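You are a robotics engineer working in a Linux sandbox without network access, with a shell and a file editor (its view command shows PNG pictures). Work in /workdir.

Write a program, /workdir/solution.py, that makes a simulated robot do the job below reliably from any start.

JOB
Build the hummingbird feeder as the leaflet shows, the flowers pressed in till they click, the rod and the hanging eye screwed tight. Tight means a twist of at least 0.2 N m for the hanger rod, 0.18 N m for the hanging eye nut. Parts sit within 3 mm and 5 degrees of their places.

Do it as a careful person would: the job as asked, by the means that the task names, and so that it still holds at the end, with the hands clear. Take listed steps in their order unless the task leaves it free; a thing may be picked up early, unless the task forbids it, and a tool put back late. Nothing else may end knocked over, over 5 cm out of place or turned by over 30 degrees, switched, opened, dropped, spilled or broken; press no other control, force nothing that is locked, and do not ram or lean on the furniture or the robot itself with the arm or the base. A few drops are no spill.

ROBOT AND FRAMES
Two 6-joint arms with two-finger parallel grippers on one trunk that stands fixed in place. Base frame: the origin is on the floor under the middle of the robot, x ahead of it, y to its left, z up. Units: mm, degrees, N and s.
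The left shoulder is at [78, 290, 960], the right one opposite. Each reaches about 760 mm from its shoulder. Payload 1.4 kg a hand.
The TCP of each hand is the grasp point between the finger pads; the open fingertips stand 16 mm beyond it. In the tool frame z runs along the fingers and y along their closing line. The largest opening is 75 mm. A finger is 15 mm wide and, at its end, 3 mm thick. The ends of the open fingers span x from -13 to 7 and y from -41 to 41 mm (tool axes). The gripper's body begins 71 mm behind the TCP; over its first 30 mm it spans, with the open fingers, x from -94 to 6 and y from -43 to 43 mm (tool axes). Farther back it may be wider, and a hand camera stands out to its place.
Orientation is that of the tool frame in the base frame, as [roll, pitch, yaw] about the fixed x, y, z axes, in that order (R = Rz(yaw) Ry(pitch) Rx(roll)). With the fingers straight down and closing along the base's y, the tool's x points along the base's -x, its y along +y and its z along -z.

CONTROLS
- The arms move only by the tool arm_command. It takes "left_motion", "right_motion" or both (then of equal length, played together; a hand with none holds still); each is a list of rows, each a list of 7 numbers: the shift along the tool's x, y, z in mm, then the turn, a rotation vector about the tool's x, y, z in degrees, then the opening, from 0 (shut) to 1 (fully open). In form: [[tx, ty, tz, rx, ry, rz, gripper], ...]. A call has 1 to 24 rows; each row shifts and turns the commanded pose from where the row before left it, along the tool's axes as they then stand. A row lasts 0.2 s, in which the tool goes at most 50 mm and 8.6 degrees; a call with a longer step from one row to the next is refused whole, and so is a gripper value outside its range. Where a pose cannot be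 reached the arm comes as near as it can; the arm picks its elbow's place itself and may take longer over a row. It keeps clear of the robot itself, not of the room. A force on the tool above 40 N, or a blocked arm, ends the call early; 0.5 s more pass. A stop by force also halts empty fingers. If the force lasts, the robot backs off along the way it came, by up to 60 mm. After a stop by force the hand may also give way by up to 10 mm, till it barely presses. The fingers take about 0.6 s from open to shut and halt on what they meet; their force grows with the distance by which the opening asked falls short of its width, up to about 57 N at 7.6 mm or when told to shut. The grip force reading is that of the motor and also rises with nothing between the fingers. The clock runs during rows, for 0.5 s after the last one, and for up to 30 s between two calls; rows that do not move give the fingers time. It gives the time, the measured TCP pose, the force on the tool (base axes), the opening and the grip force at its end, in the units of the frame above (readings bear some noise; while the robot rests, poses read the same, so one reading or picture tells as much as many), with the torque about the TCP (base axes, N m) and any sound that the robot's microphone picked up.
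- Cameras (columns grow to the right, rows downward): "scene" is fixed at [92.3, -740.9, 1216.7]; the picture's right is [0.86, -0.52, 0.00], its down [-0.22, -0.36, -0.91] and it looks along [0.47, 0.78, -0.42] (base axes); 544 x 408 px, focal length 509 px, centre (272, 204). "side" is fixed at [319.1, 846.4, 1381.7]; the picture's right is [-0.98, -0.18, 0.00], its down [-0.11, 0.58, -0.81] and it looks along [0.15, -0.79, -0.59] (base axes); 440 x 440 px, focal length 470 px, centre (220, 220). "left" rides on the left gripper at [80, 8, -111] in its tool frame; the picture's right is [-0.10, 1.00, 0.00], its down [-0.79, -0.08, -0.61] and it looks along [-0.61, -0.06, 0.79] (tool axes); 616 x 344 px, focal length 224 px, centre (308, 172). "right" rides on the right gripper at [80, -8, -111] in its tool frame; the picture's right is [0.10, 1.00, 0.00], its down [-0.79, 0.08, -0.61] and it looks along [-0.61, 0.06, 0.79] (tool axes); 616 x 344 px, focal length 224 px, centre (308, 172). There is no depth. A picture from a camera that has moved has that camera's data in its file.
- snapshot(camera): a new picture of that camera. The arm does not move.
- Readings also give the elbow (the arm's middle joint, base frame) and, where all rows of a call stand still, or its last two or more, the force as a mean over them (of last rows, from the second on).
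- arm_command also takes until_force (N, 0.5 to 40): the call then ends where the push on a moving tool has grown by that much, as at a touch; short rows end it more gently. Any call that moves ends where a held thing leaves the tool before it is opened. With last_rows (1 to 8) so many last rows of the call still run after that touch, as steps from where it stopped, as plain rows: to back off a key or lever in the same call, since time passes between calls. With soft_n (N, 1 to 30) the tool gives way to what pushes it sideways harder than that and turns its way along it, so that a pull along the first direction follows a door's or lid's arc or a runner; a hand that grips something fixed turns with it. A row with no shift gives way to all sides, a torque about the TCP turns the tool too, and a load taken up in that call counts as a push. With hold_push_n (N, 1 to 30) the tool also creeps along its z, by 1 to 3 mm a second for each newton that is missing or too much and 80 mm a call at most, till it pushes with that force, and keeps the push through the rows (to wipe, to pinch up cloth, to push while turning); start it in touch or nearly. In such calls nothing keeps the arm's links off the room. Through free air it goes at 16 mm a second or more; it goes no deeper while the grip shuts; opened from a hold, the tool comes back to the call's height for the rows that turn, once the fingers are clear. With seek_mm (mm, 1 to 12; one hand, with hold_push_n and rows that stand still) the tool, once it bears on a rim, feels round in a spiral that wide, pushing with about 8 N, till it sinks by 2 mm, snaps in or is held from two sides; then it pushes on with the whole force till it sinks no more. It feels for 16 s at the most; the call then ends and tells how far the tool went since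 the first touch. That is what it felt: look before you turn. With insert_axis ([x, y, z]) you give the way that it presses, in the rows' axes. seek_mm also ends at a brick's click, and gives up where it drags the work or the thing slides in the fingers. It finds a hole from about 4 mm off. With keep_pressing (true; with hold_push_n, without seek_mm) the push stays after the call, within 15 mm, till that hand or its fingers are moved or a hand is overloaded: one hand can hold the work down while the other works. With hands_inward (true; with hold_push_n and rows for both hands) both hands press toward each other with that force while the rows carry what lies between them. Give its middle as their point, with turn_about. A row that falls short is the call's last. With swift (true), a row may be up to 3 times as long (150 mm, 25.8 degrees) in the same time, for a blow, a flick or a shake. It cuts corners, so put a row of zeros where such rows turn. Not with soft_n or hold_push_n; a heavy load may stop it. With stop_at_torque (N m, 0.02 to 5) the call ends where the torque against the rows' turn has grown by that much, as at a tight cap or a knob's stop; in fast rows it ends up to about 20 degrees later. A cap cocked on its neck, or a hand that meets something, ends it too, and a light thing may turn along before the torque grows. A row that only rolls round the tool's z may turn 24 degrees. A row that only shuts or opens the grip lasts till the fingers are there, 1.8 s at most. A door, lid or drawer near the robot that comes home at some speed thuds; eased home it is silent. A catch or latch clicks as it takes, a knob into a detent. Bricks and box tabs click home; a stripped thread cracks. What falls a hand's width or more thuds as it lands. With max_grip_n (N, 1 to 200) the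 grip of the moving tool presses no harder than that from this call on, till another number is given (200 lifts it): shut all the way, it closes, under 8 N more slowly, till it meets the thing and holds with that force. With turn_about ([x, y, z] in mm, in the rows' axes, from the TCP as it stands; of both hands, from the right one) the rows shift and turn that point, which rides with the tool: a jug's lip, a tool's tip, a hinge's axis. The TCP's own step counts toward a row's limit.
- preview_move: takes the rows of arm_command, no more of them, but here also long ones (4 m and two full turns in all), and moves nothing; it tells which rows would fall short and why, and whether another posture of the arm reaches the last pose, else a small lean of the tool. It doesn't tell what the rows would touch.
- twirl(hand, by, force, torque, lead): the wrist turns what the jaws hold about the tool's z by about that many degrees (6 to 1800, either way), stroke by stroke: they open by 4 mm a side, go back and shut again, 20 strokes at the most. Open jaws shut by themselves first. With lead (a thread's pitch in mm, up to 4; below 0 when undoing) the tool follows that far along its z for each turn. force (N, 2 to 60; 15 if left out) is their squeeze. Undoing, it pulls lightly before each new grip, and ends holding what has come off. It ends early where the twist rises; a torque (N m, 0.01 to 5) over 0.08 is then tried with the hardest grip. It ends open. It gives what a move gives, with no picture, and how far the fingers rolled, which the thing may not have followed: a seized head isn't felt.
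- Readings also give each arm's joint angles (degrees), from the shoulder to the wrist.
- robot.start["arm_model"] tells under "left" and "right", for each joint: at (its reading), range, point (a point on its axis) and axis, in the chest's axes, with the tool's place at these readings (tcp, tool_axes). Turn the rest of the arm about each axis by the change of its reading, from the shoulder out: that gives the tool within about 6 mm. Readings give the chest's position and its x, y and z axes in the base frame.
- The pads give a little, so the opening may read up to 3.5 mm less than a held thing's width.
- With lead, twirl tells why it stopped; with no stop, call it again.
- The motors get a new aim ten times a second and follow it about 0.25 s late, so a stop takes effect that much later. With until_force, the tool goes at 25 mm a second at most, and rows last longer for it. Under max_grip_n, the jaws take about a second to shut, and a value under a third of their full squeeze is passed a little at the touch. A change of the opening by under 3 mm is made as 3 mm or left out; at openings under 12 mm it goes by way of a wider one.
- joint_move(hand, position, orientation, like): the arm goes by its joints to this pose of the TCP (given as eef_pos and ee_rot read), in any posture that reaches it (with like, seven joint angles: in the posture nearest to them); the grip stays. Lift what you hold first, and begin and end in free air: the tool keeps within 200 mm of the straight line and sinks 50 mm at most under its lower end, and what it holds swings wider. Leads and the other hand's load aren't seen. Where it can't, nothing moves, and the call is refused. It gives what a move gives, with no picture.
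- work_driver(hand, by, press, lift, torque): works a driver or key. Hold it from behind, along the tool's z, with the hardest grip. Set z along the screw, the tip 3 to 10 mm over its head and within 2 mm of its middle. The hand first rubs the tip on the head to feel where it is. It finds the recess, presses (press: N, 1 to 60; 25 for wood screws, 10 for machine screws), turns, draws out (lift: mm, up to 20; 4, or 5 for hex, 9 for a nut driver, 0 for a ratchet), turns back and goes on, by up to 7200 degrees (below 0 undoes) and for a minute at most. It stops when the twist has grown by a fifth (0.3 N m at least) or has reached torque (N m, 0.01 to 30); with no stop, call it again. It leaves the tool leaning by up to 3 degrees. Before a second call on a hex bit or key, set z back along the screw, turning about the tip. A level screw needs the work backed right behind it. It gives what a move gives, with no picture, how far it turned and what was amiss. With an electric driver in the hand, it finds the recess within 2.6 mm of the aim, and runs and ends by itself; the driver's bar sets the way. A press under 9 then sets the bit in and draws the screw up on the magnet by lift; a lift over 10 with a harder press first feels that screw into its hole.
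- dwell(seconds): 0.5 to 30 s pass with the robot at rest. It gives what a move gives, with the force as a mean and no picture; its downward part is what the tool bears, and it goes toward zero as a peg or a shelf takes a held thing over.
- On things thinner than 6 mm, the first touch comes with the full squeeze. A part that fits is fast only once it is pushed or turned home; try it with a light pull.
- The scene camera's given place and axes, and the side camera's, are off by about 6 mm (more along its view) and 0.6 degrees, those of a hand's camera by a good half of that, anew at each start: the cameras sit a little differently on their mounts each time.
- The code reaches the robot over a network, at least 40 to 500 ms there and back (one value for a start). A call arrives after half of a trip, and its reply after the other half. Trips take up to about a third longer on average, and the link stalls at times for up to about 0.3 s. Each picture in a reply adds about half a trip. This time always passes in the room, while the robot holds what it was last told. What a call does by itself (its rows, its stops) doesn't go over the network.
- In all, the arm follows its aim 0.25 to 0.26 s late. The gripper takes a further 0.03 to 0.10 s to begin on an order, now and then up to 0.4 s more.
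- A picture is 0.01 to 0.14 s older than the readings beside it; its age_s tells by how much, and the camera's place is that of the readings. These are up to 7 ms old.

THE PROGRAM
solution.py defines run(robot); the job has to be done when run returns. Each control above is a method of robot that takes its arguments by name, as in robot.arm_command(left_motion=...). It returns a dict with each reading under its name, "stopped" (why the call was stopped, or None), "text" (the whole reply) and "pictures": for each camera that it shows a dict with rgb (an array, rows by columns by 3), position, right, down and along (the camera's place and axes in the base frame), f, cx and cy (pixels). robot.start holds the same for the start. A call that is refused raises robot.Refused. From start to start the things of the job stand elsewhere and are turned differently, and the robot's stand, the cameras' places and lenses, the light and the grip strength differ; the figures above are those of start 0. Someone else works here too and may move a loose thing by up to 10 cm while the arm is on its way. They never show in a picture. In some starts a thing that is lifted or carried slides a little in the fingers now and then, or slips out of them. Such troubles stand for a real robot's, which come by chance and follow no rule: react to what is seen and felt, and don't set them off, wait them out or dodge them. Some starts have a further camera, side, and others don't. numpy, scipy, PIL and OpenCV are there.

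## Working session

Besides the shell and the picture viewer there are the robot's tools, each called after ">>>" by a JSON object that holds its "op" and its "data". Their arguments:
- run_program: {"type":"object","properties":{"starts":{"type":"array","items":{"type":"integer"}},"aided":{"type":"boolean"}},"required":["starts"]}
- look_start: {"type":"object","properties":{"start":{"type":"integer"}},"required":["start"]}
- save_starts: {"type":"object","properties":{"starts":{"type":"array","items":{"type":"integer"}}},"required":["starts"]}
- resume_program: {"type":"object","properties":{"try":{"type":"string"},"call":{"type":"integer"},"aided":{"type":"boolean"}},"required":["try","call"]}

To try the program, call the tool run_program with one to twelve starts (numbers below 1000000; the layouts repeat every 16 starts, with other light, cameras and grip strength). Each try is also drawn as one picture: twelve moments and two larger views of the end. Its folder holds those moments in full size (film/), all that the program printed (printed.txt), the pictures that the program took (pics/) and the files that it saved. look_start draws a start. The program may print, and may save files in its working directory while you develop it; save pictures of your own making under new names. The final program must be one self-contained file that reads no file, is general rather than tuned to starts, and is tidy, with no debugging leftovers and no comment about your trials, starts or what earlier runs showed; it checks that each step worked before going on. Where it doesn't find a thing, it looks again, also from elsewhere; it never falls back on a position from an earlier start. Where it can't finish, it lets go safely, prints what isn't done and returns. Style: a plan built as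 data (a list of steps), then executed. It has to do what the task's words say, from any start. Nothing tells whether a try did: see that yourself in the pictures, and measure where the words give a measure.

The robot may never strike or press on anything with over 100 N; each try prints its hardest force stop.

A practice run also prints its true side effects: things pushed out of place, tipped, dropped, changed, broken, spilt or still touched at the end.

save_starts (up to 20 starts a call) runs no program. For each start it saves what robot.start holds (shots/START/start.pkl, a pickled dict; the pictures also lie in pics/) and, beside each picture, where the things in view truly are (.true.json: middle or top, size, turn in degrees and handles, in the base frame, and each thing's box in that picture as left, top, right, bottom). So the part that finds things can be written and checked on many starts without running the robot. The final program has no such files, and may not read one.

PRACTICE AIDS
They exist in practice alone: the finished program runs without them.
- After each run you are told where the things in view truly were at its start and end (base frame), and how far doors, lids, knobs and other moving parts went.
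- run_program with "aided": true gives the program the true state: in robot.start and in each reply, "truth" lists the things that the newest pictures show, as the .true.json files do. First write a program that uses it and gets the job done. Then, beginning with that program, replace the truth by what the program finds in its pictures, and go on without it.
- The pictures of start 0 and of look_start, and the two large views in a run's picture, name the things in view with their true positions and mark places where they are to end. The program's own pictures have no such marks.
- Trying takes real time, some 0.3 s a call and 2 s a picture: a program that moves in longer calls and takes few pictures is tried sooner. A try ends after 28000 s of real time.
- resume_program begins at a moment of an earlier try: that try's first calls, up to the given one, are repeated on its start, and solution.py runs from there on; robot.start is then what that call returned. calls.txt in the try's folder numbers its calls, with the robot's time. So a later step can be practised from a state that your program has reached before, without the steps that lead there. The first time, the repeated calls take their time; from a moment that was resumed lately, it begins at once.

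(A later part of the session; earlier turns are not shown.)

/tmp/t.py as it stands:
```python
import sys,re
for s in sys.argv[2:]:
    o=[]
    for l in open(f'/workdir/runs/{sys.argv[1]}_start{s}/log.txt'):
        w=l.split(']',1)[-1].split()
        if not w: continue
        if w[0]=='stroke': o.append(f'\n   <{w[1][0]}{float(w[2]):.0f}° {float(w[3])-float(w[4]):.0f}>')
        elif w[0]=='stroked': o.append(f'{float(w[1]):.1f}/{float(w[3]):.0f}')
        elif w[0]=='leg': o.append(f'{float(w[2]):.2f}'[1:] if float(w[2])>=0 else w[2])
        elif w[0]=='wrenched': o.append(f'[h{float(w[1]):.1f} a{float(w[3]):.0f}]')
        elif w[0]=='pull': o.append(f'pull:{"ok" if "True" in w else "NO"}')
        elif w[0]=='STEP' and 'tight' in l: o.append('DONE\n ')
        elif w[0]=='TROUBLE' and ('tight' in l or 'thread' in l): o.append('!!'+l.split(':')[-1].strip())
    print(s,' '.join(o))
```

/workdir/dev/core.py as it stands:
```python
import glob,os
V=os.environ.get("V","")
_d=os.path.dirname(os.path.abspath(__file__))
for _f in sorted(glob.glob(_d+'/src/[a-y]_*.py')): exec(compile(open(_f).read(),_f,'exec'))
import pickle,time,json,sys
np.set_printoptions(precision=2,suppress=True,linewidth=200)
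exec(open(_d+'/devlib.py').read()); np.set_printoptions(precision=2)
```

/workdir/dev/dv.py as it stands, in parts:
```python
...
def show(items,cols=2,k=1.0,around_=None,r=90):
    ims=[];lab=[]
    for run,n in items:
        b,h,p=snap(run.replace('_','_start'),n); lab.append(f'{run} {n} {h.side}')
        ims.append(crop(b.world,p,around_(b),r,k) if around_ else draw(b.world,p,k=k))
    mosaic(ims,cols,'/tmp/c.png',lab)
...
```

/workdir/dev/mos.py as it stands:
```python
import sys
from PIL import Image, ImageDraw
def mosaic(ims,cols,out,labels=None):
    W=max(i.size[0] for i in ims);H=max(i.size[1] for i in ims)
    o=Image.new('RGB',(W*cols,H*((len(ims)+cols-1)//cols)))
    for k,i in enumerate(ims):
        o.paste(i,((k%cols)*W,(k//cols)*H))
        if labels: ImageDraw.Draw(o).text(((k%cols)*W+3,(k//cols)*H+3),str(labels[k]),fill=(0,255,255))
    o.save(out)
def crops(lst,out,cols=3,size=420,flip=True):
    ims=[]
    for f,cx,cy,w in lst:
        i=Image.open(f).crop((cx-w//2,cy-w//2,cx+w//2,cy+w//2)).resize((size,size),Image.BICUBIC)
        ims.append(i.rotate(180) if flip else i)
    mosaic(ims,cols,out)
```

>>> {"op": "run_program", "data": {"starts": [304,305,306,307,308,312,313,314,316,317,324,328]}}

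```text
start 304: the program ran to its end; ended at 1130 s after 606 calls; force stops 0; side effects: none; picture: runs/022_start304/film.png
truly, at the start (base frame, mm): nectar basin middle [568.0, 35.0, 778.0], turned 52.0 degrees; feeder cover middle [452.0, 370.0, 758.0], turned -79.0 degrees; perch ring middle [481.0, -180.0, 752.0], turned -101.0 degrees; feeder rain roof middle [623.0, 322.0, 766.0], turned -89.0 degrees; ant moat cup middle [431.0, 82.0, 758.0], turned -99.0 degrees; hanger rod middle [523.0, -319.0, 813.0], turned -89.0 degrees; hanging eye nut middle [393.0, -324.0, 756.0], turned 82.0 degrees; flower port middle [397.0, 155.0, 756.0], turned 115.0 degrees; flower port middle [393.0, -7.0, 756.0], turned -157.0 degrees; flower port middle [358.0, 48.0, 747.0], turned -88.0 degrees; flower port middle [652.0, 209.0, 756.0], turned -156.0 degrees; feeder parts board middle [547.0, 71.0, 744.0], turned -89.0 degrees
truly, at the end (base frame, mm): nectar basin middle [445.0, 379.0, 778.0], turned 166.0 degrees; feeder cover middle [444.0, 380.0, 787.0], turned 9.0 degrees; perch ring middle [445.0, 380.0, 791.0], turned 9.0 degrees; feeder rain roof middle [445.0, 379.0, 881.0], turned 17.0 degrees; ant moat cup middle [445.0, 379.0, 917.0], turned 52.0 degrees; hanger rod middle [445.0, 379.0, 870.0], turned 40.0 degrees; hanging eye nut middle [445.0, 379.0, 950.0], turned -121.0 degrees; flower port middle [451.0, 336.0, 786.0], turned -112.0 degrees; flower port middle [488.0, 387.0, 786.0], turned -32.0 degrees; flower port middle [437.0, 423.0, 786.0], turned 40.0 degrees; flower port middle [401.0, 373.0, 786.0], turned -113.0 degrees
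truly, parts that move: meter cupboard door turns from 0 (shut) to 105 (open) degrees: 0 at the start, 0 to 0 on the way, 0 at the end

start 305: the program ran to its end; ended at 1063 s after 558 calls; force stops 0; side effects: none; picture: runs/022_start305/film.png
truly, at the start (base frame, mm): nectar basin middle [437.0, 224.0, 778.0], turned -90.0 degrees; feeder cover middle [409.0, 525.0, 758.0], turned -80.0 degrees; perch ring middle [412.0, 40.0, 752.0], turned 97.0 degrees; feeder rain roof middle [625.0, 478.0, 766.0], turned 94.0 degrees; ant moat cup middle [595.0, 78.0, 758.0], turned -19.0 degrees; hanger rod middle [465.0, -166.0, 813.0], turned -90.0 degrees; hanging eye nut middle [533.0, -198.0, 756.0], turned -107.0 degrees; flower port middle [600.0, 199.0, 756.0], turned 43.0 degrees; flower port middle [312.0, 304.0, 747.0], turned -179.0 degrees; flower port middle [552.0, 320.0, 756.0], turned 24.0 degrees; flower port middle [639.0, 263.0, 756.0], turned 163.0 degrees; feeder parts board middle [497.0, 224.0, 744.0], turned -90.0 degrees
truly, at the end (base frame, mm): nectar basin middle [441.0, 217.0, 778.0], turned -158.0 degrees; feeder cover middle [441.0, 217.0, 787.0], turned 172.0 degrees; perch ring middle [442.0, 217.0, 791.0], turned 82.0 degrees; feeder rain roof middle [440.0, 217.0, 881.0], turned 8.0 degrees; ant moat cup middle [441.0, 218.0, 917.0], turned -76.0 degrees; hanger rod middle [441.0, 217.0, 870.0], turned -138.0 degrees; hanging eye nut middle [441.0, 217.0, 950.0], turned -159.0 degrees; flower port middle [398.0, 223.0, 786.0], turned -121.0 degrees; flower port middle [448.0, 261.0, 786.0], turned 112.0 degrees; flower port middle [435.0, 174.0, 786.0], turned -114.0 degrees; flower port middle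 [485.0, 211.0, 786.0], turned 111.0 degrees; feeder parts board middle [498.0, 224.0, 744.0], turned -90.0 degrees
truly, parts that move: meter cupboard door turns from 0 (shut) to 105 (open) degrees: 0 at the start, 0 to 0 on the way, 0 at the end

start 306: the program ran to its end; ended at 1024 s after 634 calls; force stops 0; side effects: none; picture: runs/022_start306/film.png
truly, at the start (base frame, mm): nectar basin middle [476.0, 197.0, 778.0], turned -156.0 degrees; feeder cover middle [450.0, 481.0, 758.0], turned -79.0 degrees; perch ring middle [559.0, -58.0, 752.0], turned -170.0 degrees; feeder rain roof middle [620.0, 433.0, 766.0], turned -89.0 degrees; ant moat cup middle [406.0, 5.0, 758.0], turned 55.0 degrees; hanger rod middle [517.0, -208.0, 813.0], turned -89.0 degrees; hanging eye nut middle [398.0, -214.0, 756.0], turned -170.0 degrees; flower port middle [354.0, 240.0, 747.0], turned -33.0 degrees; flower port middle [357.0, 145.0, 747.0], turned 89.0 degrees; flower port middle [646.0, 307.0, 756.0], turned -170.0 degrees; flower port middle [600.0, 190.0, 756.0], turned 50.0 degrees; feeder parts board middle [543.0, 182.0, 744.0], turned -89.0 degrees
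truly, at the end (base frame, mm): nectar basin middle [471.0, 213.0, 778.0], turned 55.0 degrees; feeder cover middle [471.0, 214.0, 787.0], turned 90.0 degrees; perch ring middle [471.0, 214.0, 791.0], turned 91.0 degrees; feeder rain roof middle [471.0, 214.0, 881.0], turned 131.0 degrees; ant moat cup middle [471.0, 213.0, 917.0], turned -8.0 degrees; hanger rod middle [471.0, 213.0, 870.0], turned 134.0 degrees; hanging eye nut middle [471.0, 213.0, 950.0], turned -114.0 degrees; flower port middle [427.0, 213.0, 786.0], turned -179.0 degrees; flower port middle [515.0, 214.0, 786.0], turned 46.0 degrees; flower port middle [472.0, 170.0, 786.0], turned 88.0 degrees; flower port middle [471.0, 258.0, 786.0], turned -89.0 degrees

start 307: the program ran to its end; ended at 1243 s after 610 calls; force stops 0; side effects: none; picture: runs/022_start307/film.png
truly, at the start (base frame, mm): nectar basin middle [475.0, 63.0, 778.0], turned 177.0 degrees; feeder cover middle [448.0, 320.0, 758.0], turned -80.0 degrees; perch ring middle [468.0, -230.0, 752.0], turned -102.0 degrees; feeder rain roof middle [657.0, 137.0, 766.0], turned 72.0 degrees; ant moat cup middle [621.0, -136.0, 758.0], turned 76.0 degrees; hanger rod middle [508.0, -370.0, 813.0], turned -90.0 degrees; hanging eye nut middle [375.0, -401.0, 756.0], turned 124.0 degrees; flower port middle [355.0, 175.0, 743.0], turned -131.0 degrees; flower port middle [380.0, -62.0, 756.0], turned 59.0 degrees; flower port middle [468.0, 200.0, 756.0], turned -90.0 degrees; flower port middle [675.0, 1.0, 756.0], turned -12.0 degrees; feeder parts board middle [538.0, 20.0, 744.0], turned -90.0 degrees
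truly, at the end (base frame, mm): nectar basin middle [417.0, 327.0, 778.0], turned 150.0 degrees; feeder cover middle [417.0, 327.0, 787.0], turned -151.0 degrees; perch ring middle [417.0, 327.0, 791.0], turned -61.0 degrees; feeder rain roof middle [417.0, 327.0, 881.0], turned 48.0 degrees; ant moat cup middle [417.0, 327.0, 917.0], turned 112.0 degrees; hanger rod middle [417.0, 327.0, 870.0], turned -84.0 degrees; hanging eye nut middle [417.0, 327.0, 950.0], turned 111.0 degrees; flower port middle [455.0, 348.0, 786.0], turned -109.0 degrees; flower port middle [438.0, 289.0, 786.0], turned 74.0 degrees; flower port middle [396.0, 366.0, 786.0], turned -90.0 degrees; flower port middle [378.0, 306.0, 786.0], turned -90.0 degrees

start 308: the program ran to its end; ended at 1199 s after 671 calls; force stops 0; side effects: none; picture: runs/022_start308/film.png
truly, at the start (base frame, mm): nectar basin middle [478.0, 170.0, 778.0], turned -90.0 degrees; feeder cover middle [448.0, 470.0, 758.0], turned -80.0 degrees; perch ring middle [430.0, -46.0, 752.0], turned -19.0 degrees; feeder rain roof middle [660.0, 364.0, 766.0], turned 128.0 degrees; ant moat cup middle [620.0, 45.0, 758.0], turned 103.0 degrees; hanger rod middle [508.0, -220.0, 813.0], turned -90.0 degrees; hanging eye nut middle [536.0, -270.0, 747.0], turned 136.0 degrees; flower port middle [635.0, 189.0, 756.0], turned 5.0 degrees; flower port middle [358.0, 98.0, 747.0], turned 104.0 degrees; flower port middle [377.0, 278.0, 756.0], turned -4.0 degrees; flower port middle [468.0, 290.0, 756.0], turned -90.0 degrees; feeder parts board middle [538.0, 170.0, 744.0], turned -90.0 degrees
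truly, at the end (base frame, mm): nectar basin middle [477.0, 180.0, 778.0], turned -25.0 degrees; feeder cover middle [477.0, 180.0, 787.0], turned -56.0 degrees; perch ring middle [477.0, 180.0, 791.0], turned 34.0 degrees; feeder rain roof middle [478.0, 180.0, 881.0], turned -153.0 degrees; ant moat cup middle [477.0, 180.0, 917.0], turned -178.0 degrees; hanger rod middle [477.0, 180.0, 870.0], turned 18.0 degrees; hanging eye nut middle [477.0, 180.0, 950.0], turned 139.0 degrees; flower port middle [513.0, 204.0, 786.0], turned 94.0 degrees; flower port middle [452.0, 216.0, 786.0], turned -117.0 degrees; flower port middle [440.0, 155.0, 786.0], turned 63.0 degrees; flower port middle [501.0, 143.0, 786.0], turned -59.0 degrees; feeder parts board middle [538.0, 170.0, 744.0], turned -90.0 degrees
truly, parts that move: meter cupboard door turns from 0 (shut) to 105 (open) degrees: 0 at the start, 0 to 0 on the way, 0 at the end

start 312: the program ran to its end; ended at 1225 s after 756 calls; force stops 0; side effects: none; picture: runs/022_start312/film.png
truly, at the start (base frame, mm): nectar basin middle [478.0, 170.0, 778.0], turned -90.0 degrees; feeder cover middle [448.0, 470.0, 758.0], turned -80.0 degrees; perch ring middle [584.0, -70.0, 752.0], turned -39.0 degrees; feeder rain roof middle [679.0, 353.0, 766.0], turned -77.0 degrees; ant moat cup middle [413.0, 60.0, 758.0], turned -90.0 degrees; hanger rod middle [508.0, -220.0, 813.0], turned -90.0 degrees; hanging eye nut middle [413.0, -281.0, 747.0], turned -74.0 degrees; flower port middle [614.0, 185.0, 756.0], turned 8.0 degrees; flower port middle [362.0, 163.0, 747.0], turned 72.0 degrees; flower port middle [593.0, 237.0, 756.0], turned 5.0 degrees; flower port middle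 [360.0, 346.0, 747.0], turned -3.0 degrees; feeder parts board middle [538.0, 170.0, 744.0], turned -90.0 degrees
truly, at the end (base frame, mm): nectar basin middle [522.0, 186.0, 778.0], turned 138.0 degrees; feeder cover middle [522.0, 186.0, 787.0], turned 106.0 degrees; perch ring middle [523.0, 186.0, 791.0], turned -74.0 degrees; feeder rain roof middle [522.0, 186.0, 881.0], turned 154.0 degrees; ant moat cup middle [523.0, 187.0, 917.0], turned -169.0 degrees; hanger rod middle [522.0, 186.0, 870.0], turned 164.0 degrees; hanging eye nut middle [522.0, 186.0, 950.0], turned 114.0 degrees; flower port middle [534.0, 144.0, 786.0], turned -76.0 degrees; flower port middle [480.0, 174.0, 786.0], turned -74.0 degrees; flower port middle [511.0, 229.0, 786.0], turned -145.0 degrees; flower port middle [565.0, 198.0, 786.0], turned -179.0 degrees
truly, parts that move: meter cupboard door turns from 0 (shut) to 105 (open) degrees: 0 at the start, 0 to 0 on the way, 0 at the end

start 313: the program ran to its end; ended at 1231 s after 636 calls; force stops 0; side effects: none; picture: runs/022_start313/film.png
truly, at the start (base frame, mm): nectar basin middle [486.0, 74.0, 778.0], turned -90.0 degrees; feeder cover middle [456.0, 374.0, 758.0], turned -80.0 degrees; perch ring middle [476.0, -176.0, 752.0], turned -102.0 degrees; feeder rain roof middle [706.0, 252.0, 766.0], turned 31.0 degrees; ant moat cup middle [452.0, -29.0, 758.0], turned 1.0 degrees; hanger rod middle [516.0, -316.0, 813.0], turned -90.0 degrees; hanging eye nut middle [590.0, -339.0, 756.0], turned 153.0 degrees; flower port middle [382.0, 92.0, 756.0], turned -108.0 degrees; flower port middle [363.0, 238.0, 747.0], turned -78.0 degrees; flower port middle [553.0, 259.0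, 756.0], turned -124.0 degrees; flower port middle [666.0, -39.0, 756.0], turned 67.0 degrees; feeder parts board middle [546.0, 74.0, 744.0], turned -90.0 degrees
truly, at the end (base frame, mm): nectar basin middle [441.0, 372.0, 778.0], turned -156.0 degrees; feeder cover middle [440.0, 373.0, 787.0], turned -172.0 degrees; perch ring middle [441.0, 373.0, 791.0], turned -172.0 degrees; feeder rain roof middle [440.0, 372.0, 881.0], turned -7.0 degrees; ant moat cup middle [440.0, 372.0, 917.0], turned 7.0 degrees; hanger rod middle [441.0, 372.0, 870.0], turned -132.0 degrees; hanging eye nut middle [441.0, 372.0, 950.0], turned 122.0 degrees; flower port middle [447.0, 329.0, 786.0], turned 173.0 degrees; flower port middle [434.0, 416.0, 786.0], turned -172.0 degrees; flower port middle [397.0, 366.0, 786.0], turned 146.0 degrees; flower port middle [484.0, 379.0, 786.0], turned -54.0 degrees
truly, parts that move: meter cupboard door turns from 0 (shut) to 105 (open) degrees: 0 at the start, 0 to 0 on the way, 0 at the end

start 314: the program ran to its end; ended at 1183 s after 695 calls; force stops 0; side effects: none; picture: runs/022_start314/film.png
truly, at the start (base frame, mm): nectar basin middle [479.0, 215.0, 778.0], turned -90.0 degrees; feeder cover middle [451.0, 528.0, 758.0], turned 69.0 degrees; perch ring middle [448.0, -46.0, 752.0], turned 179.0 degrees; feeder rain roof middle [659.0, 358.0, 766.0], turned 66.0 degrees; ant moat cup middle [628.0, 161.0, 758.0], turned -164.0 degrees; hanger rod middle [511.0, -175.0, 813.0], turned -90.0 degrees; hanging eye nut middle [568.0, -218.0, 747.0], turned -177.0 degrees; flower port middle [578.0, 530.0, 756.0], turned 76.0 degrees; flower port middle [378.0, 234.0, 756.0], turned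 -21.0 degrees; flower port middle [524.0, 394.0, 756.0], turned 33.0 degrees; flower port middle [585.0, 60.0, 756.0], turned -177.0 degrees
truly, at the end (base frame, mm): nectar basin middle [487.0, 216.0, 778.0], turned 44.0 degrees; feeder cover middle [487.0, 216.0, 787.0], turned 166.0 degrees; perch ring middle [487.0, 217.0, 791.0], turned -14.0 degrees; feeder rain roof middle [487.0, 217.0, 881.0], turned -142.0 degrees; ant moat cup middle [487.0, 217.0, 917.0], turned -23.0 degrees; hanger rod middle [487.0, 216.0, 870.0], turned 58.0 degrees; hanging eye nut middle [487.0, 216.0, 950.0], turned -7.0 degrees; flower port middle [529.0, 206.0, 786.0], turned 103.0 degrees; flower port middle [444.0, 227.0, 786.0], turned 106.0 degrees; flower port middle [497.0, 259.0, 786.0], turned 136.0 degrees; flower port middle [476.0, 174.0, 786.0], turned -89.0 degrees; feeder parts board middle [539.0, 215.0, 744.0], turned -90.0 degrees

start 316: the program ran to its end; ended at 829 s after 404 calls; force stops 0; side effects: none; picture: runs/022_start316/film.png
truly, at the start (base frame, mm): nectar basin middle [474.0, 179.0, 778.0], turned -91.0 degrees; feeder cover middle [451.0, 480.0, 758.0], turned -81.0 degrees; perch ring middle [459.0, -70.0, 752.0], turned -103.0 degrees; feeder rain roof middle [720.0, 426.0, 765.0], turned -141.0 degrees; ant moat cup middle [620.0, 33.0, 758.0], turned 75.0 degrees; hanger rod middle [496.0, -211.0, 813.0], turned -91.0 degrees; hanging eye nut middle [483.0, 85.0, 756.0], turned -169.0 degrees; flower port middle [590.0, 224.0, 756.0], turned 154.0 degrees; flower port middle [360.0, 202.0, 747.0], turned 113.0 degrees; flower port middle [640.0, 295.0, 756.0], turned 102.0 degrees; flower port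 middle [518.0, 358.0, 756.0], turned 121.0 degrees; feeder parts board middle [534.0, 178.0, 744.0], turned -91.0 degrees
truly, at the end (base frame, mm): nectar basin middle [451.0, 503.0, 778.0], turned -39.0 degrees; feeder cover middle [451.0, 502.0, 787.0], turned -96.0 degrees; perch ring middle [451.0, 502.0, 791.0], turned -96.0 degrees; feeder rain roof middle [720.0, 426.0, 765.0], turned -141.0 degrees; ant moat cup middle [620.0, 33.0, 758.0], turned 75.0 degrees; hanger rod middle [451.0, 503.0, 877.0], turned 125.0 degrees; hanging eye nut middle [492.0, 426.0, 752.0], turned -137.0 degrees; flower port middle [407.0, 507.0, 786.0], turned 158.0 degrees; flower port middle [495.0, 498.0, 786.0], turned 161.0 degrees; flower port middle [447.0, 459.0, 786.0], turned 151.0 degrees; flower port middle [456.0, 546.0, 786.0], turned -101.0 degrees; feeder parts board middle [535.0, 178.0, 744.0], turned -91.0 degrees

start 317: the program ran to its end; ended at 934 s after 585 calls; force stops 0; side effects: none; picture: runs/022_start317/film.png
truly, at the start (base frame, mm): nectar basin middle [499.0, 85.0, 778.0], turned -89.0 degrees; feeder cover middle [409.0, 343.0, 758.0], turned -83.0 degrees; perch ring middle [456.0, -216.0, 752.0], turned -102.0 degrees; feeder rain roof middle [659.0, 268.0, 766.0], turned 164.0 degrees; ant moat cup middle [401.0, -76.0, 758.0], turned -90.0 degrees; hanger rod middle [496.0, -356.0, 813.0], turned -90.0 degrees; hanging eye nut middle [453.0, -347.0, 756.0], turned -1.0 degrees; flower port middle [634.0, 75.0, 756.0], turned 44.0 degrees; flower port middle [395.0, 15.0, 756.0], turned 145.0 degrees; flower port middle [541.0, -71.0, 756.0], turned -128.0 degrees; flower port middle [481.0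, -84.0, 756.0], turned 87.0 degrees
truly, at the end (base frame, mm): nectar basin middle [424.0, 340.0, 778.0], turned 31.0 degrees; feeder cover middle [424.0, 340.0, 787.0], turned 14.0 degrees; perch ring middle [424.0, 340.0, 791.0], turned 105.0 degrees; feeder rain roof middle [425.0, 340.0, 881.0], turned -76.0 degrees; ant moat cup middle [425.0, 340.0, 917.0], turned 90.0 degrees; hanger rod middle [424.0, 340.0, 870.0], turned 66.0 degrees; hanging eye nut middle [424.0, 340.0, 950.0], turned -29.0 degrees; flower port middle [381.0, 329.0, 786.0], turned -108.0 degrees; flower port middle [435.0, 297.0, 786.0], turned -46.0 degrees; flower port middle [467.0, 350.0, 786.0], turned -28.0 degrees; flower port middle [413.0, 382.0, 786.0], turned -108.0 degrees
truly, parts that move: meter cupboard door turns from 0 (shut) to 105 (open) degrees: 0 at the start, 0 to 0 on the way, 0 at the end

start 324: the program ran to its end; ended at 930 s after 591 calls; force stops 0; side effects: none; picture: runs/022_start324/film.png
truly, at the start (base frame, mm): nectar basin middle [478.0, 170.0, 778.0], turned -90.0 degrees; feeder cover middle [448.0, 470.0, 758.0], turned -80.0 degrees; perch ring middle [430.0, -46.0, 752.0], turned -19.0 degrees; feeder rain roof middle [660.0, 364.0, 766.0], turned 128.0 degrees; ant moat cup middle [620.0, 45.0, 758.0], turned 103.0 degrees; hanger rod middle [508.0, -220.0, 813.0], turned -90.0 degrees; hanging eye nut middle [536.0, -270.0, 747.0], turned 136.0 degrees; flower port middle [635.0, 189.0, 756.0], turned 5.0 degrees; flower port middle [358.0, 98.0, 747.0], turned 104.0 degrees; flower port middle [377.0, 278.0, 756.0], turned -4.0 degrees; flower port middle [468.0, 290.0, 756.0], turned -90.0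 degrees; feeder parts board middle [538.0, 170.0, 744.0], turned -90.0 degrees
truly, at the end (base frame, mm): nectar basin middle [475.0, 191.0, 778.0], turned 178.0 degrees; feeder cover middle [475.0, 190.0, 787.0], turned 145.0 degrees; perch ring middle [474.0, 191.0, 791.0], turned -125.0 degrees; feeder rain roof middle [474.0, 191.0, 881.0], turned 60.0 degrees; ant moat cup middle [474.0, 191.0, 917.0], turned 37.0 degrees; hanger rod middle [475.0, 191.0, 870.0], turned -169.0 degrees; hanging eye nut middle [475.0, 191.0, 950.0], turned 157.0 degrees; flower port middle [449.0, 155.0, 786.0], turned -83.0 degrees; flower port middle [511.0, 165.0, 786.0], turned 85.0 degrees; flower port middle [500.0, 226.0, 786.0], turned -80.0 degrees; flower port middle [439.0, 216.0, 786.0], turned 25.0 degrees; feeder parts board middle [538.0, 170.0, 744.0], turned -90.0 degrees
truly, parts that move: meter cupboard door turns from 0 (shut) to 105 (open) degrees: 0 at the start, 0 to 0 on the way, 0 at the end

start 328: the program ran to its end; ended at 1141 s after 694 calls; force stops 0; side effects: none; picture: runs/022_start328/film.png
truly, at the start (base frame, mm): nectar basin middle [478.0, 170.0, 778.0], turned -90.0 degrees; feeder cover middle [448.0, 470.0, 758.0], turned -80.0 degrees; perch ring middle [584.0, -70.0, 752.0], turned -39.0 degrees; feeder rain roof middle [679.0, 353.0, 766.0], turned -77.0 degrees; ant moat cup middle [413.0, 60.0, 758.0], turned -90.0 degrees; hanger rod middle [508.0, -220.0, 813.0], turned -90.0 degrees; hanging eye nut middle [413.0, -281.0, 747.0], turned -74.0 degrees; flower port middle [614.0, 185.0, 756.0], turned 8.0 degrees; flower port middle [362.0, 163.0, 747.0], turned 72.0 degrees; flower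 port middle [593.0, 237.0, 756.0], turned 5.0 degrees; flower port middle [360.0, 346.0, 747.0], turned -3.0 degrees; feeder parts board middle [538.0, 170.0, 744.0], turned -90.0 degrees
truly, at the end (base frame, mm): nectar basin middle [515.0, 156.0, 778.0], turned 87.0 degrees; feeder cover middle [514.0, 156.0, 787.0], turned 60.0 degrees; perch ring middle [514.0, 156.0, 791.0], turned 150.0 degrees; feeder rain roof middle [515.0, 157.0, 881.0], turned 80.0 degrees; ant moat cup middle [514.0, 157.0, 917.0], turned -40.0 degrees; hanger rod middle [515.0, 156.0, 870.0], turned 97.0 degrees; hanging eye nut middle [515.0, 156.0, 950.0], turned 42.0 degrees; flower port middle [492.0, 118.0, 786.0], turned -123.0 degrees; flower port middle [476.0, 178.0, 786.0], turned -120.0 degrees; flower port middle [536.0, 194.0, 786.0], turned -134.0 degrees; flower port middle [552.0, 134.0, 786.0], turned 120.0 degrees
truly, parts that move: meter cupboard door turns from 0 (shut) to 105 (open) degrees: 0 at the start, 0 to 0 on the way, 0 at the end
```

```bash
cd /workdir/dev; for s in 304 305 306 307 308 312 313 314 316 317 324 328; do echo "== $s"; grep -E 'TROUBLE|STOPPED|Error|DONE' ../runs/022_start$s/log.txt | cut -c1-170; done
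```

```text
== 304
[470 841] TROUBLE Could not start the hanging eye on its thread: the nut is not where it was. 
[606 1130] DONE
== 305
[558 1062] DONE
== 306
[15 34] TROUBLE Could not put the cover on the basin: the cover is not where it was. 
[634 1024] DONE
== 307
[610 1243] DONE
== 308
[15 31] TROUBLE Could not put the cover on the basin: the cover is not where it was. 
[115 217] TROUBLE Could not press in flower 2: the fingers missed the flower. 
[491 843] TROUBLE Could not start the hanging eye on its thread: the fingers missed the nut. 
[528 921] STOPPED stopped in row 17 (right hand): the held thing left the tool; the commanded pose is now the measured one
[528 921] TROUBLE Could not start the hanging eye on its thread: the nut slipped out. 
[671 1199] DONE
== 312
[488 733] TROUBLE Could not slide the rain roof onto the rod: the roof does not go in. 
[756 1225] DONE
== 313
[636 1231] DONE
== 314
[695 1183] DONE
== 316
[56 115] STOPPED stopped in row 4 (left hand): the held thing left the tool; the commanded pose is now the measured one
[56 115] TROUBLE Could not make room around the feeder: the nut slipped out. 
[147 285] TROUBLE Could not press in flower 2: the flower is not where it was. 
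[345 676] TROUBLE Could not start the hanger rod on its thread: the left arm does not reach. 
[355 701] TROUBLE Could not start the hanger rod on its thread: the feeder is nowhere to be seen. 
[366 729] TROUBLE Could not start the hanger rod on its thread: the feeder is nowhere to be seen. 
[382 772] TROUBLE Could not start the hanger rod on its thread: the feeder is nowhere to be seen. 
[391 795] TROUBLE Could not start the hanger rod on its thread: the feeder is nowhere to be seen. 
[400 818] TROUBLE Could not start the hanger rod on its thread: the feeder is nowhere to be seen. 
== 317
[585 934] DONE
== 324
[591 930] DONE
== 328
[74 112] TROUBLE Could not put the perch ring on the cover: the right arm does not reach. 
[694 1141] DONE
```

```bash
cd /workdir/dev; grep -v 'study' ../runs/022_start316/log.txt | sed -n '/STEP press in flower 4/,$p' | cut -c1-170 | head -90
```

```text
[295 582] STEP press in flower 4 True
[295 582]       . move right [421.1, -223.7, 882.6] 35.0 spare 21.44 0
[297 586]     confirm rod 0.91 [498.6, -209.6, 743.6] 0.03
[297 586]     fetch rod [498.6, -209.4, 743.5] ('left', np.float64(63.8), 53)
[297 586]     relay rod left 5.63 0.29 [447.2, 517.7, 744.3] True
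[297 586]       . move right [250.0, -380.0, 990.0] 0.0 spare 33.02 0
[298 591]     move left [469.8, -180.7, 878.7] 52.53 spare -3.83 0
[306 604]     took rod 4.9 [0.3, -0.2, -0.7, 0.1, -0.3, 0.0]
[306 604]       . move left [447.4, 517.8, 876.9] 52.23 spare 2.0 0
[312 619]       . move left [376.0, 475.3, 886.4] 35.0 spare 9.21 0
[314 622]     confirm rod 1.0 [447.3, 515.6, 740.7] 0.45
[314 622]     fetch rod [443.9, 516.4, 743.1] ('left', np.float64(0.3), 8)
[314 622]       . move left [434.6, 511.0, 918.3] 7.55 spare 8.87 0
[324 642]     took rod 4.9 [0.2, -0.3, 2.2, 0.2, -0.2, -0.0]
[324 642]       . move left [469.3, 183.3, 940.9] 7.19 spare 2.0 0
[325 646]       . move right [364.1, 55.1, 891.8] 53.0 spare 55.0 0
[331 653]     aim 5.5 [-0.7, 1.2, 0.4] tilt 0.34
[332 657]       . trim [0.0, 0.0, 0.0, 0.19, 0.0, -1.02] [-0.01, 0.1, 0.15, 0.24, -0.02, -0.8]
[334 657]     aim 4.31 [0.7, -0.0, -0.2] tilt 0.78
[337 661]     dipped -3.07 aside 0.67 tilt 0.04
[344 672]     regain rod 0.63 [-27.4, 0.3, -5.9, -1.0, -12.7, 0.0]
[344 672]     pull 105.0 before 7.95 after 12.75 rose 9.93 False
[345 676] TROUBLE Could not start the hanger rod on its thread: the left arm does not reach. 
[346 678]       . move left [443.6, 509.4, 878.6] 9.19 spare 1.42 0
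[347 682]       . move right [250.0, -380.0, 990.0] 0.0 spare 55.0 0
[348 686]     move left [443.6, 509.4, 878.6] 9.19 spare 2.0 1
[349 688]     move left [443.6, 509.4, 878.6] 9.19 spare 2.0 2
[351 691]       . move left [250.0, 420.0, 990.0] 0.0 spare 2.0 0
[352 695]       . move right [250.0, -380.0, 990.0] 0.0 spare 55.0 0
[353 697]       . move right [412.5, 125.9, 932.0] 35.0 spare 55.0 0
[355 701]     refind 0.0 [0.0, 0.0, 0.0, 0.0, 0.0, 0.0]
[355 701] TROUBLE Could not start the hanger rod on its thread: the feeder is nowhere to be seen. 
[356 705]       . move left [443.6, 509.4, 878.6] 9.19 spare 2.0 0
[357 709]       . move right [250.0, -380.0, 990.0] 0.0 spare 55.0 0
[358 713]     move left [443.6, 509.4, 878.6] 9.19 spare 0.49 1
[359 715]     move left [443.6, 509.4, 878.6] 9.19 spare 0.59 2
[361 718]       . move left [250.0, 420.0, 990.0] 0.0 spare 2.0 0
[362 721]     move left [250.0, 420.0, 990.0] 0.0 spare 38.28 1
[363 724]       . move right [250.0, -380.0, 990.0] 0.0 spare 55.0 0
[364 726]       . move right [412.5, 125.9, 932.0] 35.0 spare 55.0 0
[366 729]     refind 0.0 [0.0, 0.0, 0.0, 0.0, 0.0, 0.0]
[366 729] TROUBLE Could not start the hanger rod on its thread: the feeder is nowhere to be seen. 
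[367 734]       . move left [443.6, 509.4, 878.6] 9.19 spare 2.0 0
[369 738]     regain rod 0.66 [7.1, 0.2, 11.8, 1.2, -5.9, 0.3]
[375 751]     move left [250.0, 420.0, 990.0] 0.0 spare -5.76 0
[376 756]       . move right [250.0, -380.0, 990.0] 0.0 spare 55.0 0
[377 759]       . move left [450.9, 192.1, 958.6] 10.0 spare 55.0 0
[379 762]     refind 0.0 [0.0, 0.0, 0.0, 0.0, 0.0, 0.0]
[379 762]       . move left [250.0, 420.0, 990.0] 0.0 spare 55.0 0
[380 768]       . move right [398.7, 141.3, 932.0] 35.0 spare 55.0 0
[382 772]     refind 0.0 [0.0, 0.0, 0.0, 0.0, 0.0, 0.0]
[382 772] TROUBLE Could not start the hanger rod on its thread: the feeder is nowhere to be seen. 
[384 777]       . move left [250.0, 420.0, 990.0] 0.0 spare 55.0 0
[385 779]       . move right [250.0, -380.0, 990.0] 0.0 spare 55.0 0
[386 783]       . move left [449.5, 184.6, 958.6] 10.0 spare 55.0 0
[388 786]     refind 0.0 [0.0, 0.0, 0.0, 0.0, 0.0, 0.0]
[388 786]       . move left [250.0, 420.0, 990.0] 0.0 spare 55.0 0
[389 792]       . move right [429.7, 114.5, 932.0] 35.0 spare 55.0 0
[391 795]     refind 0.0 [0.0, 0.0, 0.0, 0.0, 0.0, 0.0]
[391 795] TROUBLE Could not start the hanger rod on its thread: the feeder is nowhere to be seen. 
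[393 801]       . move left [250.0, 420.0, 990.0] 0.0 spare 55.0 0
[394 802]       . move right [250.0, -380.0, 990.0] 0.0 spare 55.0 0
[395 806]       . move left [449.7, 188.5, 958.6] 10.0 spare 55.0 0
[397 809]     refind 0.0 [0.0, 0.0, 0.0, 0.0, 0.0, 0.0]
[397 809]       . move left [250.0, 420.0, 990.0] 0.0 spare 55.0 0
[398 814]       . move right [412.5, 125.9, 932.0] 35.0 spare 55.0 0
[400 818]     refind 0.0 [0.0, 0.0, 0.0, 0.0, 0.0, 0.0]
[400 818] TROUBLE Could not start the hanger rod on its thread: the feeder is nowhere to be seen. 
[402 823]       . move left [250.0, 420.0, 990.0] 0.0 spare 55.0 0
[403 825]       . move right [250.0, -380.0, 990.0] 0.0 spare 55.0 0
[404 829] CHECKPOINT 10 real 4835 cpu 126
[404 829] STEP start the hanger rod on its thread False
```

```bash
cd /workdir/dev; Q=1 ./lg 022_316 324 346 170 | head -70; rm -f /tmp/c.png; python3 - <<'E'
from dv import *
show([('022_316',n) for n in (336,337,340,341,343,344)],cols=2,k=1.3)
E
```

```text
324 . study left rod 0.94
324 took rod 4.9 [0.2,-0.3,2.2,0.2,-0.2,-0.0]
324 . move left [469.3,183.3,940.9] 7.19 spare 2.0 0
325 . move right [364.1,55.1,891.8] 53.0 spare 55.0 0
328 . study left ring 0.93
328 . study left cover 0.87
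328 . study right ring 0.71
328 . study right cover 0.4
328 . study left rod 0.73
328 . study right rod 0.65
331 . study left ring 0.92
331 . study left cover 0.85
331 . study right ring 0.7
331 . study right cover 0.4
331 . study left rod 0.76
331 . study right rod 0.71
331 aim 5.5 [-0.7,1.2,0.4] tilt 0.34
332 . trim [0.0,0.0,0.0,0.19,0.0,-1.02] [-0.01,0.1,0.15,0.24,-0.02,-0.8]
334 . study left ring 0.92
334 . study left cover 0.88
334 . study right ring 0.71
334 . study right cover 0.41
334 . study left rod 0.72
334 . study right rod 0.68
334 aim 4.31 [0.7,-0.0,-0.2] tilt 0.78
337 . study left ring 0.91
337 . study left cover 0.89
337 . study right ring 0.7
337 . study right cover 0.4
337 . study left rod 0.64
337 . study right rod 0.71
337 dipped -3.07 aside 0.67 tilt 0.04
341 . study left ring 0.94
341 . study left cover 0.85
341 . study right ring 0.73
341 . study right cover 0.4
341 . study left rod 0.47
341 . study right rod 0.67
344 . study left ring 0.92
344 . study left cover 0.87
344 . study right ring 0.7
344 . study right cover 0.43
344 regain rod 0.63 [-27.4,0.3,-5.9,-1.0,-12.7,0.0]
344 . study left rod 0.63
344 . study right rod 0.57
344 pull 105.0 before 7.95 after 12.75 rose 9.93 False
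345 TROUBLE Could not start the hanger rod on its thread: the left arm does not reach. 
346 . move left [443.6,509.4,878.6] 9.19 spare 1.42 0
```

View /tmp/c.png

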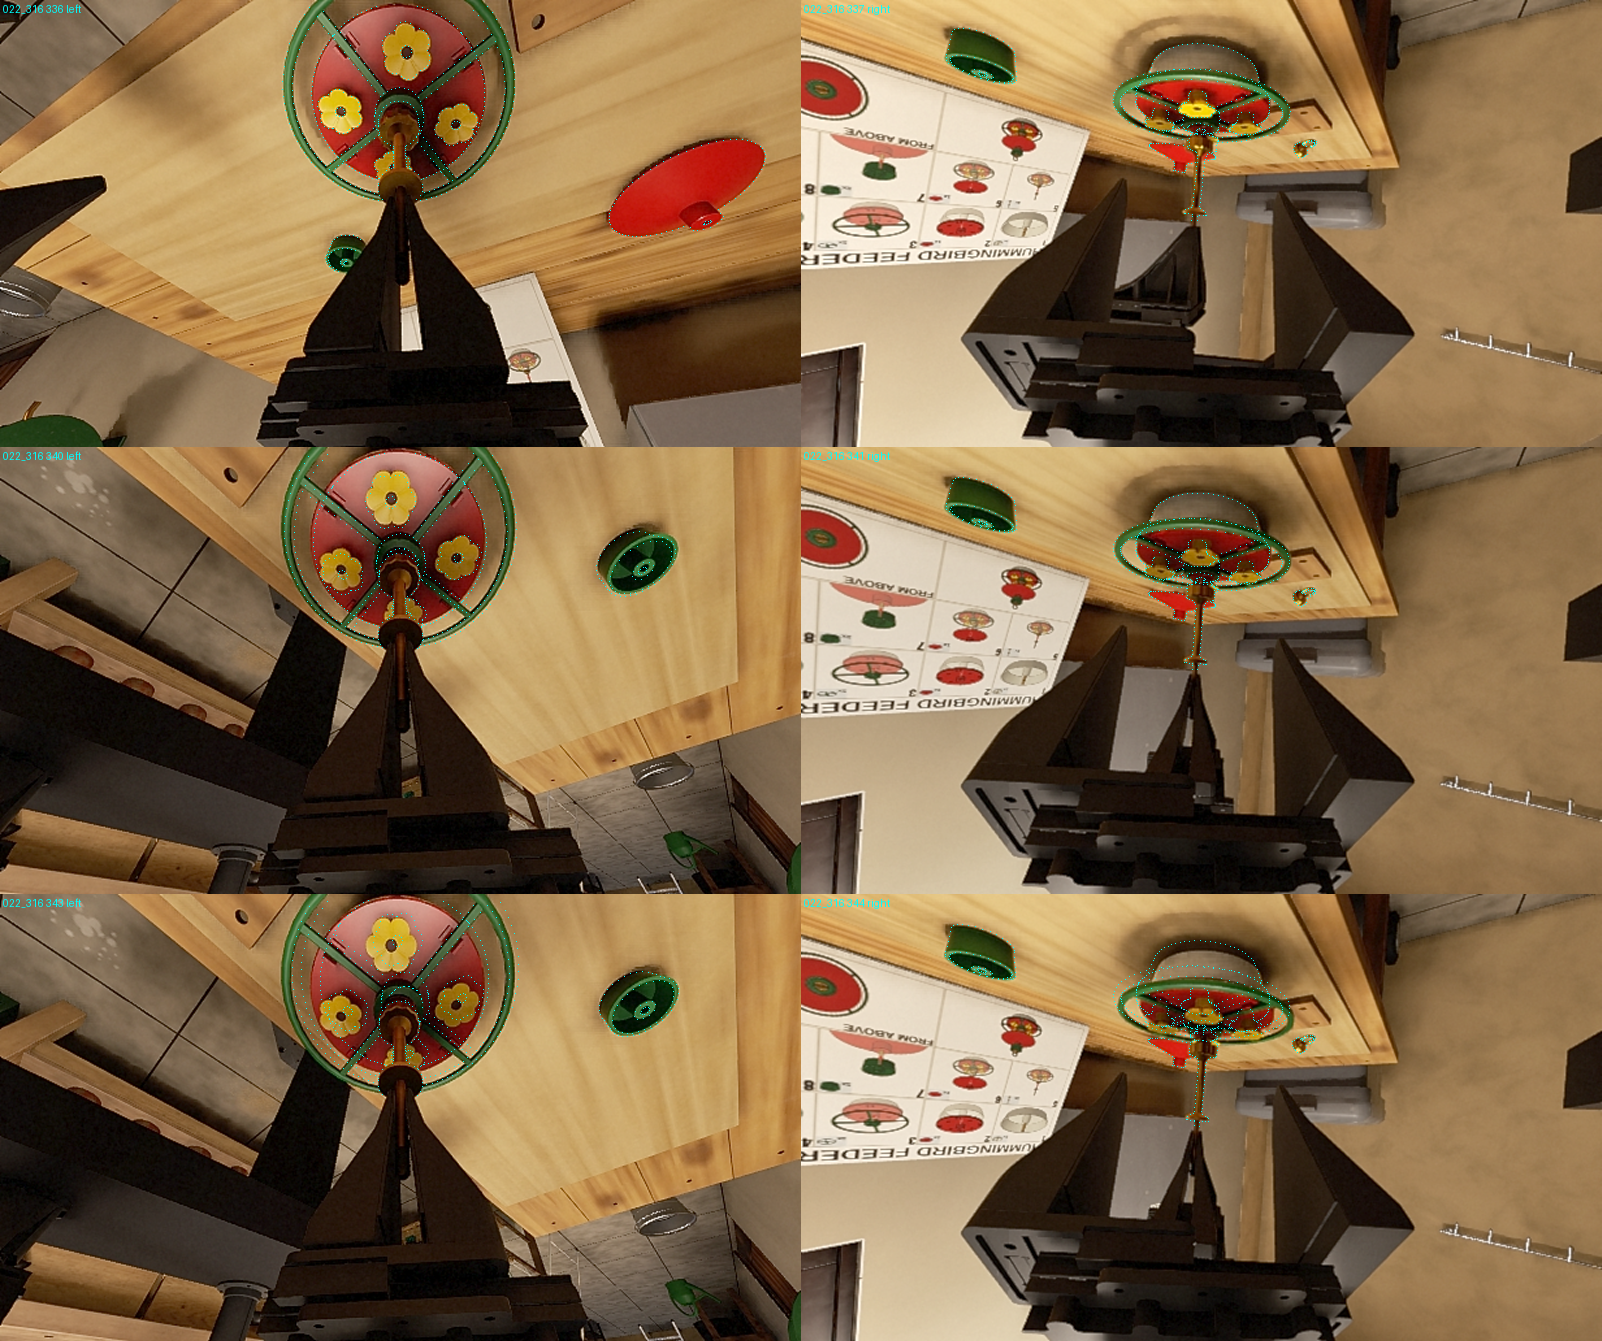

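```bash
cd /workdir/dev; python3 /tmp/t.py 022 304 305 306 307 308 312 313 314 317 324 328 | cut -c1-220; grep -h -o 'pull [0-9].*\(True\|False\)' ../runs/0{18,19,20,21,22}_start*/log.txt | awk '{print $NF}' | sort | uniq -c; grep -H 'pull [0-9].*False' ../runs/0{18,19,20,21,22}_start*/log.txt | cut -c9-150; echo; grep -H 'regain' ../runs/0{20,21,22}_start*/log.txt | grep -v ' 0.0 \[0.0, 0.0' | cut -c9-150
```

```text
304 pull:ok 
   <l8° 225> 7.5/3 6.9/6 6.3/3 5.7/0 4.6/3 3.5/0 3.0/0 1.8/0 1.1/3 .09 .29 .48 [h0.9 a45] DONE
  !!the nut is not where it was. pull:ok 
   <l0° 225> 6.3/0 5.8/0 4.9/0 4.2/0 3.7/0 3.2/0 2.7/3 1.8/0 1.4/0 1.1/6 .29 .39 [h0.8 a42] DONE
 
305 pull:ok 
   <l8° 225> 7.3/0 6.6/0 5.8/0 5.0/0 4.2/0 3.4/0 2.5/0 2.0/0 1.0/0 .22 .48 [h0.7 a9] DONE
  pull:ok 
   <l8° 225> 6.3/30 5.5/0 4.5/0 4.2/0 3.7/0 2.8/0 1.9/0 1.4/0 0.7/0 .06 .18 .42 .35 [h0.4 a27] DONE
 
306 pull:ok 
   <l8° 225> 7.2/3 6.4/0 5.5/6 4.7/12 4.0/0 3.1/3 2.5/0 1.4/0 0.7/3 .12 .30 .46 [h0.4 a12] DONE
  pull:ok 
   <l8° 165> 6.2/0 5.8/0 5.4/0 4.8/0 4.1/0 3.9/0 3.4/0 3.1/0 2.5/0 2.3/0 1.7/3 1.2/0 0.9/36 .40 .41 [h0.9 a36] DONE
 
307 pull:ok 
   <l8° 225> 7.1/3 6.0/0 5.3/3 4.5/0 3.7/0 3.0/0 2.2/3 1.5/3 0.5/3 .11 .27 .45 [h0.9 a33] DONE
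  pull:ok 
   <l8° 225> 6.2/0 5.8/0 5.0/0 3.9/0 3.4/0 2.7/0 2.3/0 1.0/0 .05 .07 .06 .07 .09 .10 .09 [h0.4 a0] .12 .23 .38 [h0.7 a15] DONE
 
308 pull:ok 
   <l8° 225> 7.2/0 6.2/0 5.3/0 4.3/0 3.8/0 3.2/0 2.2/0 1.1/0 .07 .07 .07 .04 .07 .06 .06 [h0.7 a0] .13 .30 .45 [h0.1 a30] DONE
  !!the fingers missed the nut. !!the nut slipped out. pull:ok 
   <l8° 225> 6.5/0 5.6/0 4.8/0 4.5/0 4.0/0 3.4/0 2.8/0 2.0/0 1.4/0 0.6/3 .19 .41 .42 [h1.0 a27] DONE
 
312 pull:ok 
   <l8° 225> 7.1/0 6.2/0 5.5/0 4.8/0 4.0/0 3.2/0 2.3/0 1.7/3 0.9/0 .06 .32 .43 [h0.2 a24] DONE
  pull:ok 
   <l30° 150> 6.1/0 5.6/0 5.3/0 5.0/0 4.2/0 3.9/0 3.5/0 3.0/0 2.4/0 2.1/0 1.8/0 
   <l22° 135> 1.2/0 1.1/0 .12 .08 .07 .05 [h0.6 a0] .12 .22 .30 .32 [h0.2 a18] DONE
 
313 pull:ok 
   <l0° 225> 6.9/0 6.3/3 5.6/0 5.1/6 3.9/0 3.2/12 2.6/3 1.9/9 1.0/12 .07 .10 .29 .44 [h0.8 a18] DONE
  pull:ok 
   <l0° 225> 5.5/0 5.1/6 4.4/0 3.5/3 2.8/6 2.8/0 1.9/6 0.6/3 .06 .06 .07 .06 .07 .02 .05 [h0.3 a0] .08 .28 .45 [h0.7 a15] DONE
 
314 pull:ok 
   <l0° 225> 7.0/3 6.2/6 5.7/12 5.3/6 
   <l8° 218> 4.8/0 4.0/0 3.5/0 2.6/0 1.8/0 1.2/6 0.2/36 .30 .54 [h0.4 a39] DONE
  pull:ok 
   <l22° 158> 6.6/0 5.8/0 5.4/3 5.0/0 4.8/0 4.7/0 4.2/0 3.7/0 3.2/0 2.8/0 2.0/0 1.6/3 1.2/0 0.9/30 
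   <l15° 142> .37 .36 [h0.9 a33] DONE
 
317 pull:ok 
   <l8° 225> 7.2/3 6.3/0 5.4/3 4.8/3 4.1/3 2.9/0 2.1/3 1.4/3 0.5/0 .05 .33 .44 [h-0.0 a30] DONE
  pull:ok 
   <l8° 225> 6.5/0 5.4/0 4.6/0 4.5/0 4.0/0 3.1/0 2.3/0 2.1/0 1.4/0 0.9/3 .30 .42 [h1.0 a36] DONE
 
324 pull:ok 
   <l8° 225> 6.9/0 6.5/0 5.6/0 4.8/0 3.9/0 3.3/0 2.2/0 1.4/0 0.5/0 .20 .46 .45 [h1.0 a45] DONE
  pull:ok 
   <l8° 225> 6.5/0 5.3/0 4.7/0 3.9/3 3.3/0 2.4/3 2.1/0 1.8/0 1.1/0 .19 .40 .37 [h0.8 a39] DONE
 
328 pull:ok 
   <l8° 225> 6.9/0 6.2/3 5.3/0 4.4/0 3.6/3 2.8/0 2.0/3 1.3/3 0.4/3 .05 .28 .45 [h0.3 a6] DONE
  pull:ok 
   <l22° 135> 5.9/36 5.6/0 5.2/0 4.6/0 4.3/0 3.8/0 3.2/0 2.9/0 2.6/0 2.3/0 1.7/0 1.3/0 1.1/0 .13 .10 .05 .05 [h1.0 a0] .07 .11 .07 .06 [h0.2 a0] .15 .26 .30 .29 [h0.3 a45] 
   <l38° 142> .22 .33 .28 [h0.4 a12] DONE
 
     12 False
    112 True
018_start38/log.txt:[869 1230]     pull 90.0 before 7.17 after 22.08 rose 13.44 False TRUE basin [473, 360, 778] yaw 92 tilt 0 | ring [0, 0, 4
018_start38/log.txt:[893 1263]     pull 97.5 before 7.5 after 22.23 rose 14.2 False TRUE basin [473, 360, 778] yaw 92 tilt 0 | ring [0, 0, 47]
018_start38/log.txt:[917 1296]     pull 82.5 before 11.07 after 24.46 rose 13.84 False TRUE basin [473, 360, 778] yaw 92 tilt 0 | ring [0, 0, 
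018_start42/log.txt:[697 1086]     pull 60.0 before 11.66 after 26.78 rose 15.55 False TRUE basin [478, 206, 778] yaw 32 tilt 0 | ring [0, 1, 
018_start43/log.txt:[547 839]     pull 82.5 before 7.67 after 20.56 rose 12.87 False TRUE basin [447, 444, 778] yaw -148 tilt 0 | ring [0, 0, 
021_start204/log.txt:[568 774]     pull 90.0 before 10.64 after 23.27 rose 12.63 False
021_start204/log.txt:[589 801]     pull 90.0 before 9.97 after 23.29 rose 12.74 False
021_start204/log.txt:[613 830]     pull 97.5 before 9.97 after 22.34 rose 11.98 False
021_start204/log.txt:[637 860]     pull 97.5 before 10.15 after 23.59 rose 13.53 False
021_start204/log.txt:[664 891]     pull 97.5 before 9.91 after 19.83 rose 9.9 False
021_start204/log.txt:[697 927]     pull 97.5 before 9.73 after 26.88 rose 16.98 False
022_start316/log.txt:[344 672]     pull 105.0 before 7.95 after 12.75 rose 9.93 False

020_start70/log.txt:[408 637]     regain roof 0.0 0.61 [6.2, -0.3, -8.5, 0.6, 14.9, -1.2]
020_start78/log.txt:[227 347]     regain flower 0.4 0.67 [-3.5, 0.0, 5.6, -0.8, 0.9, 1.4]
021_start201/log.txt:[170 260]     regain rod 0.0 0.76 [7.2, 0.1, 12.9, 0.2, -3.0, -0.0]
022_start306/log.txt:[131 188]     regain flower 0.9 [4.0, 0.2, 1.9, -1.0, 14.7, -0.5]
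022_start314/log.txt:[24 48]     regain cover 0.79 [-0.3, -0.0, 1.5, -0.0, -0.3, 0.9]
022_start316/log.txt:[344 672]     regain rod 0.63 [-27.4, 0.3, -5.9, -1.0, -12.7, 0.0]
022_start316/log.txt:[369 738]     regain rod 0.66 [7.1, 0.2, 11.8, 1.2, -5.9, 0.3]
```

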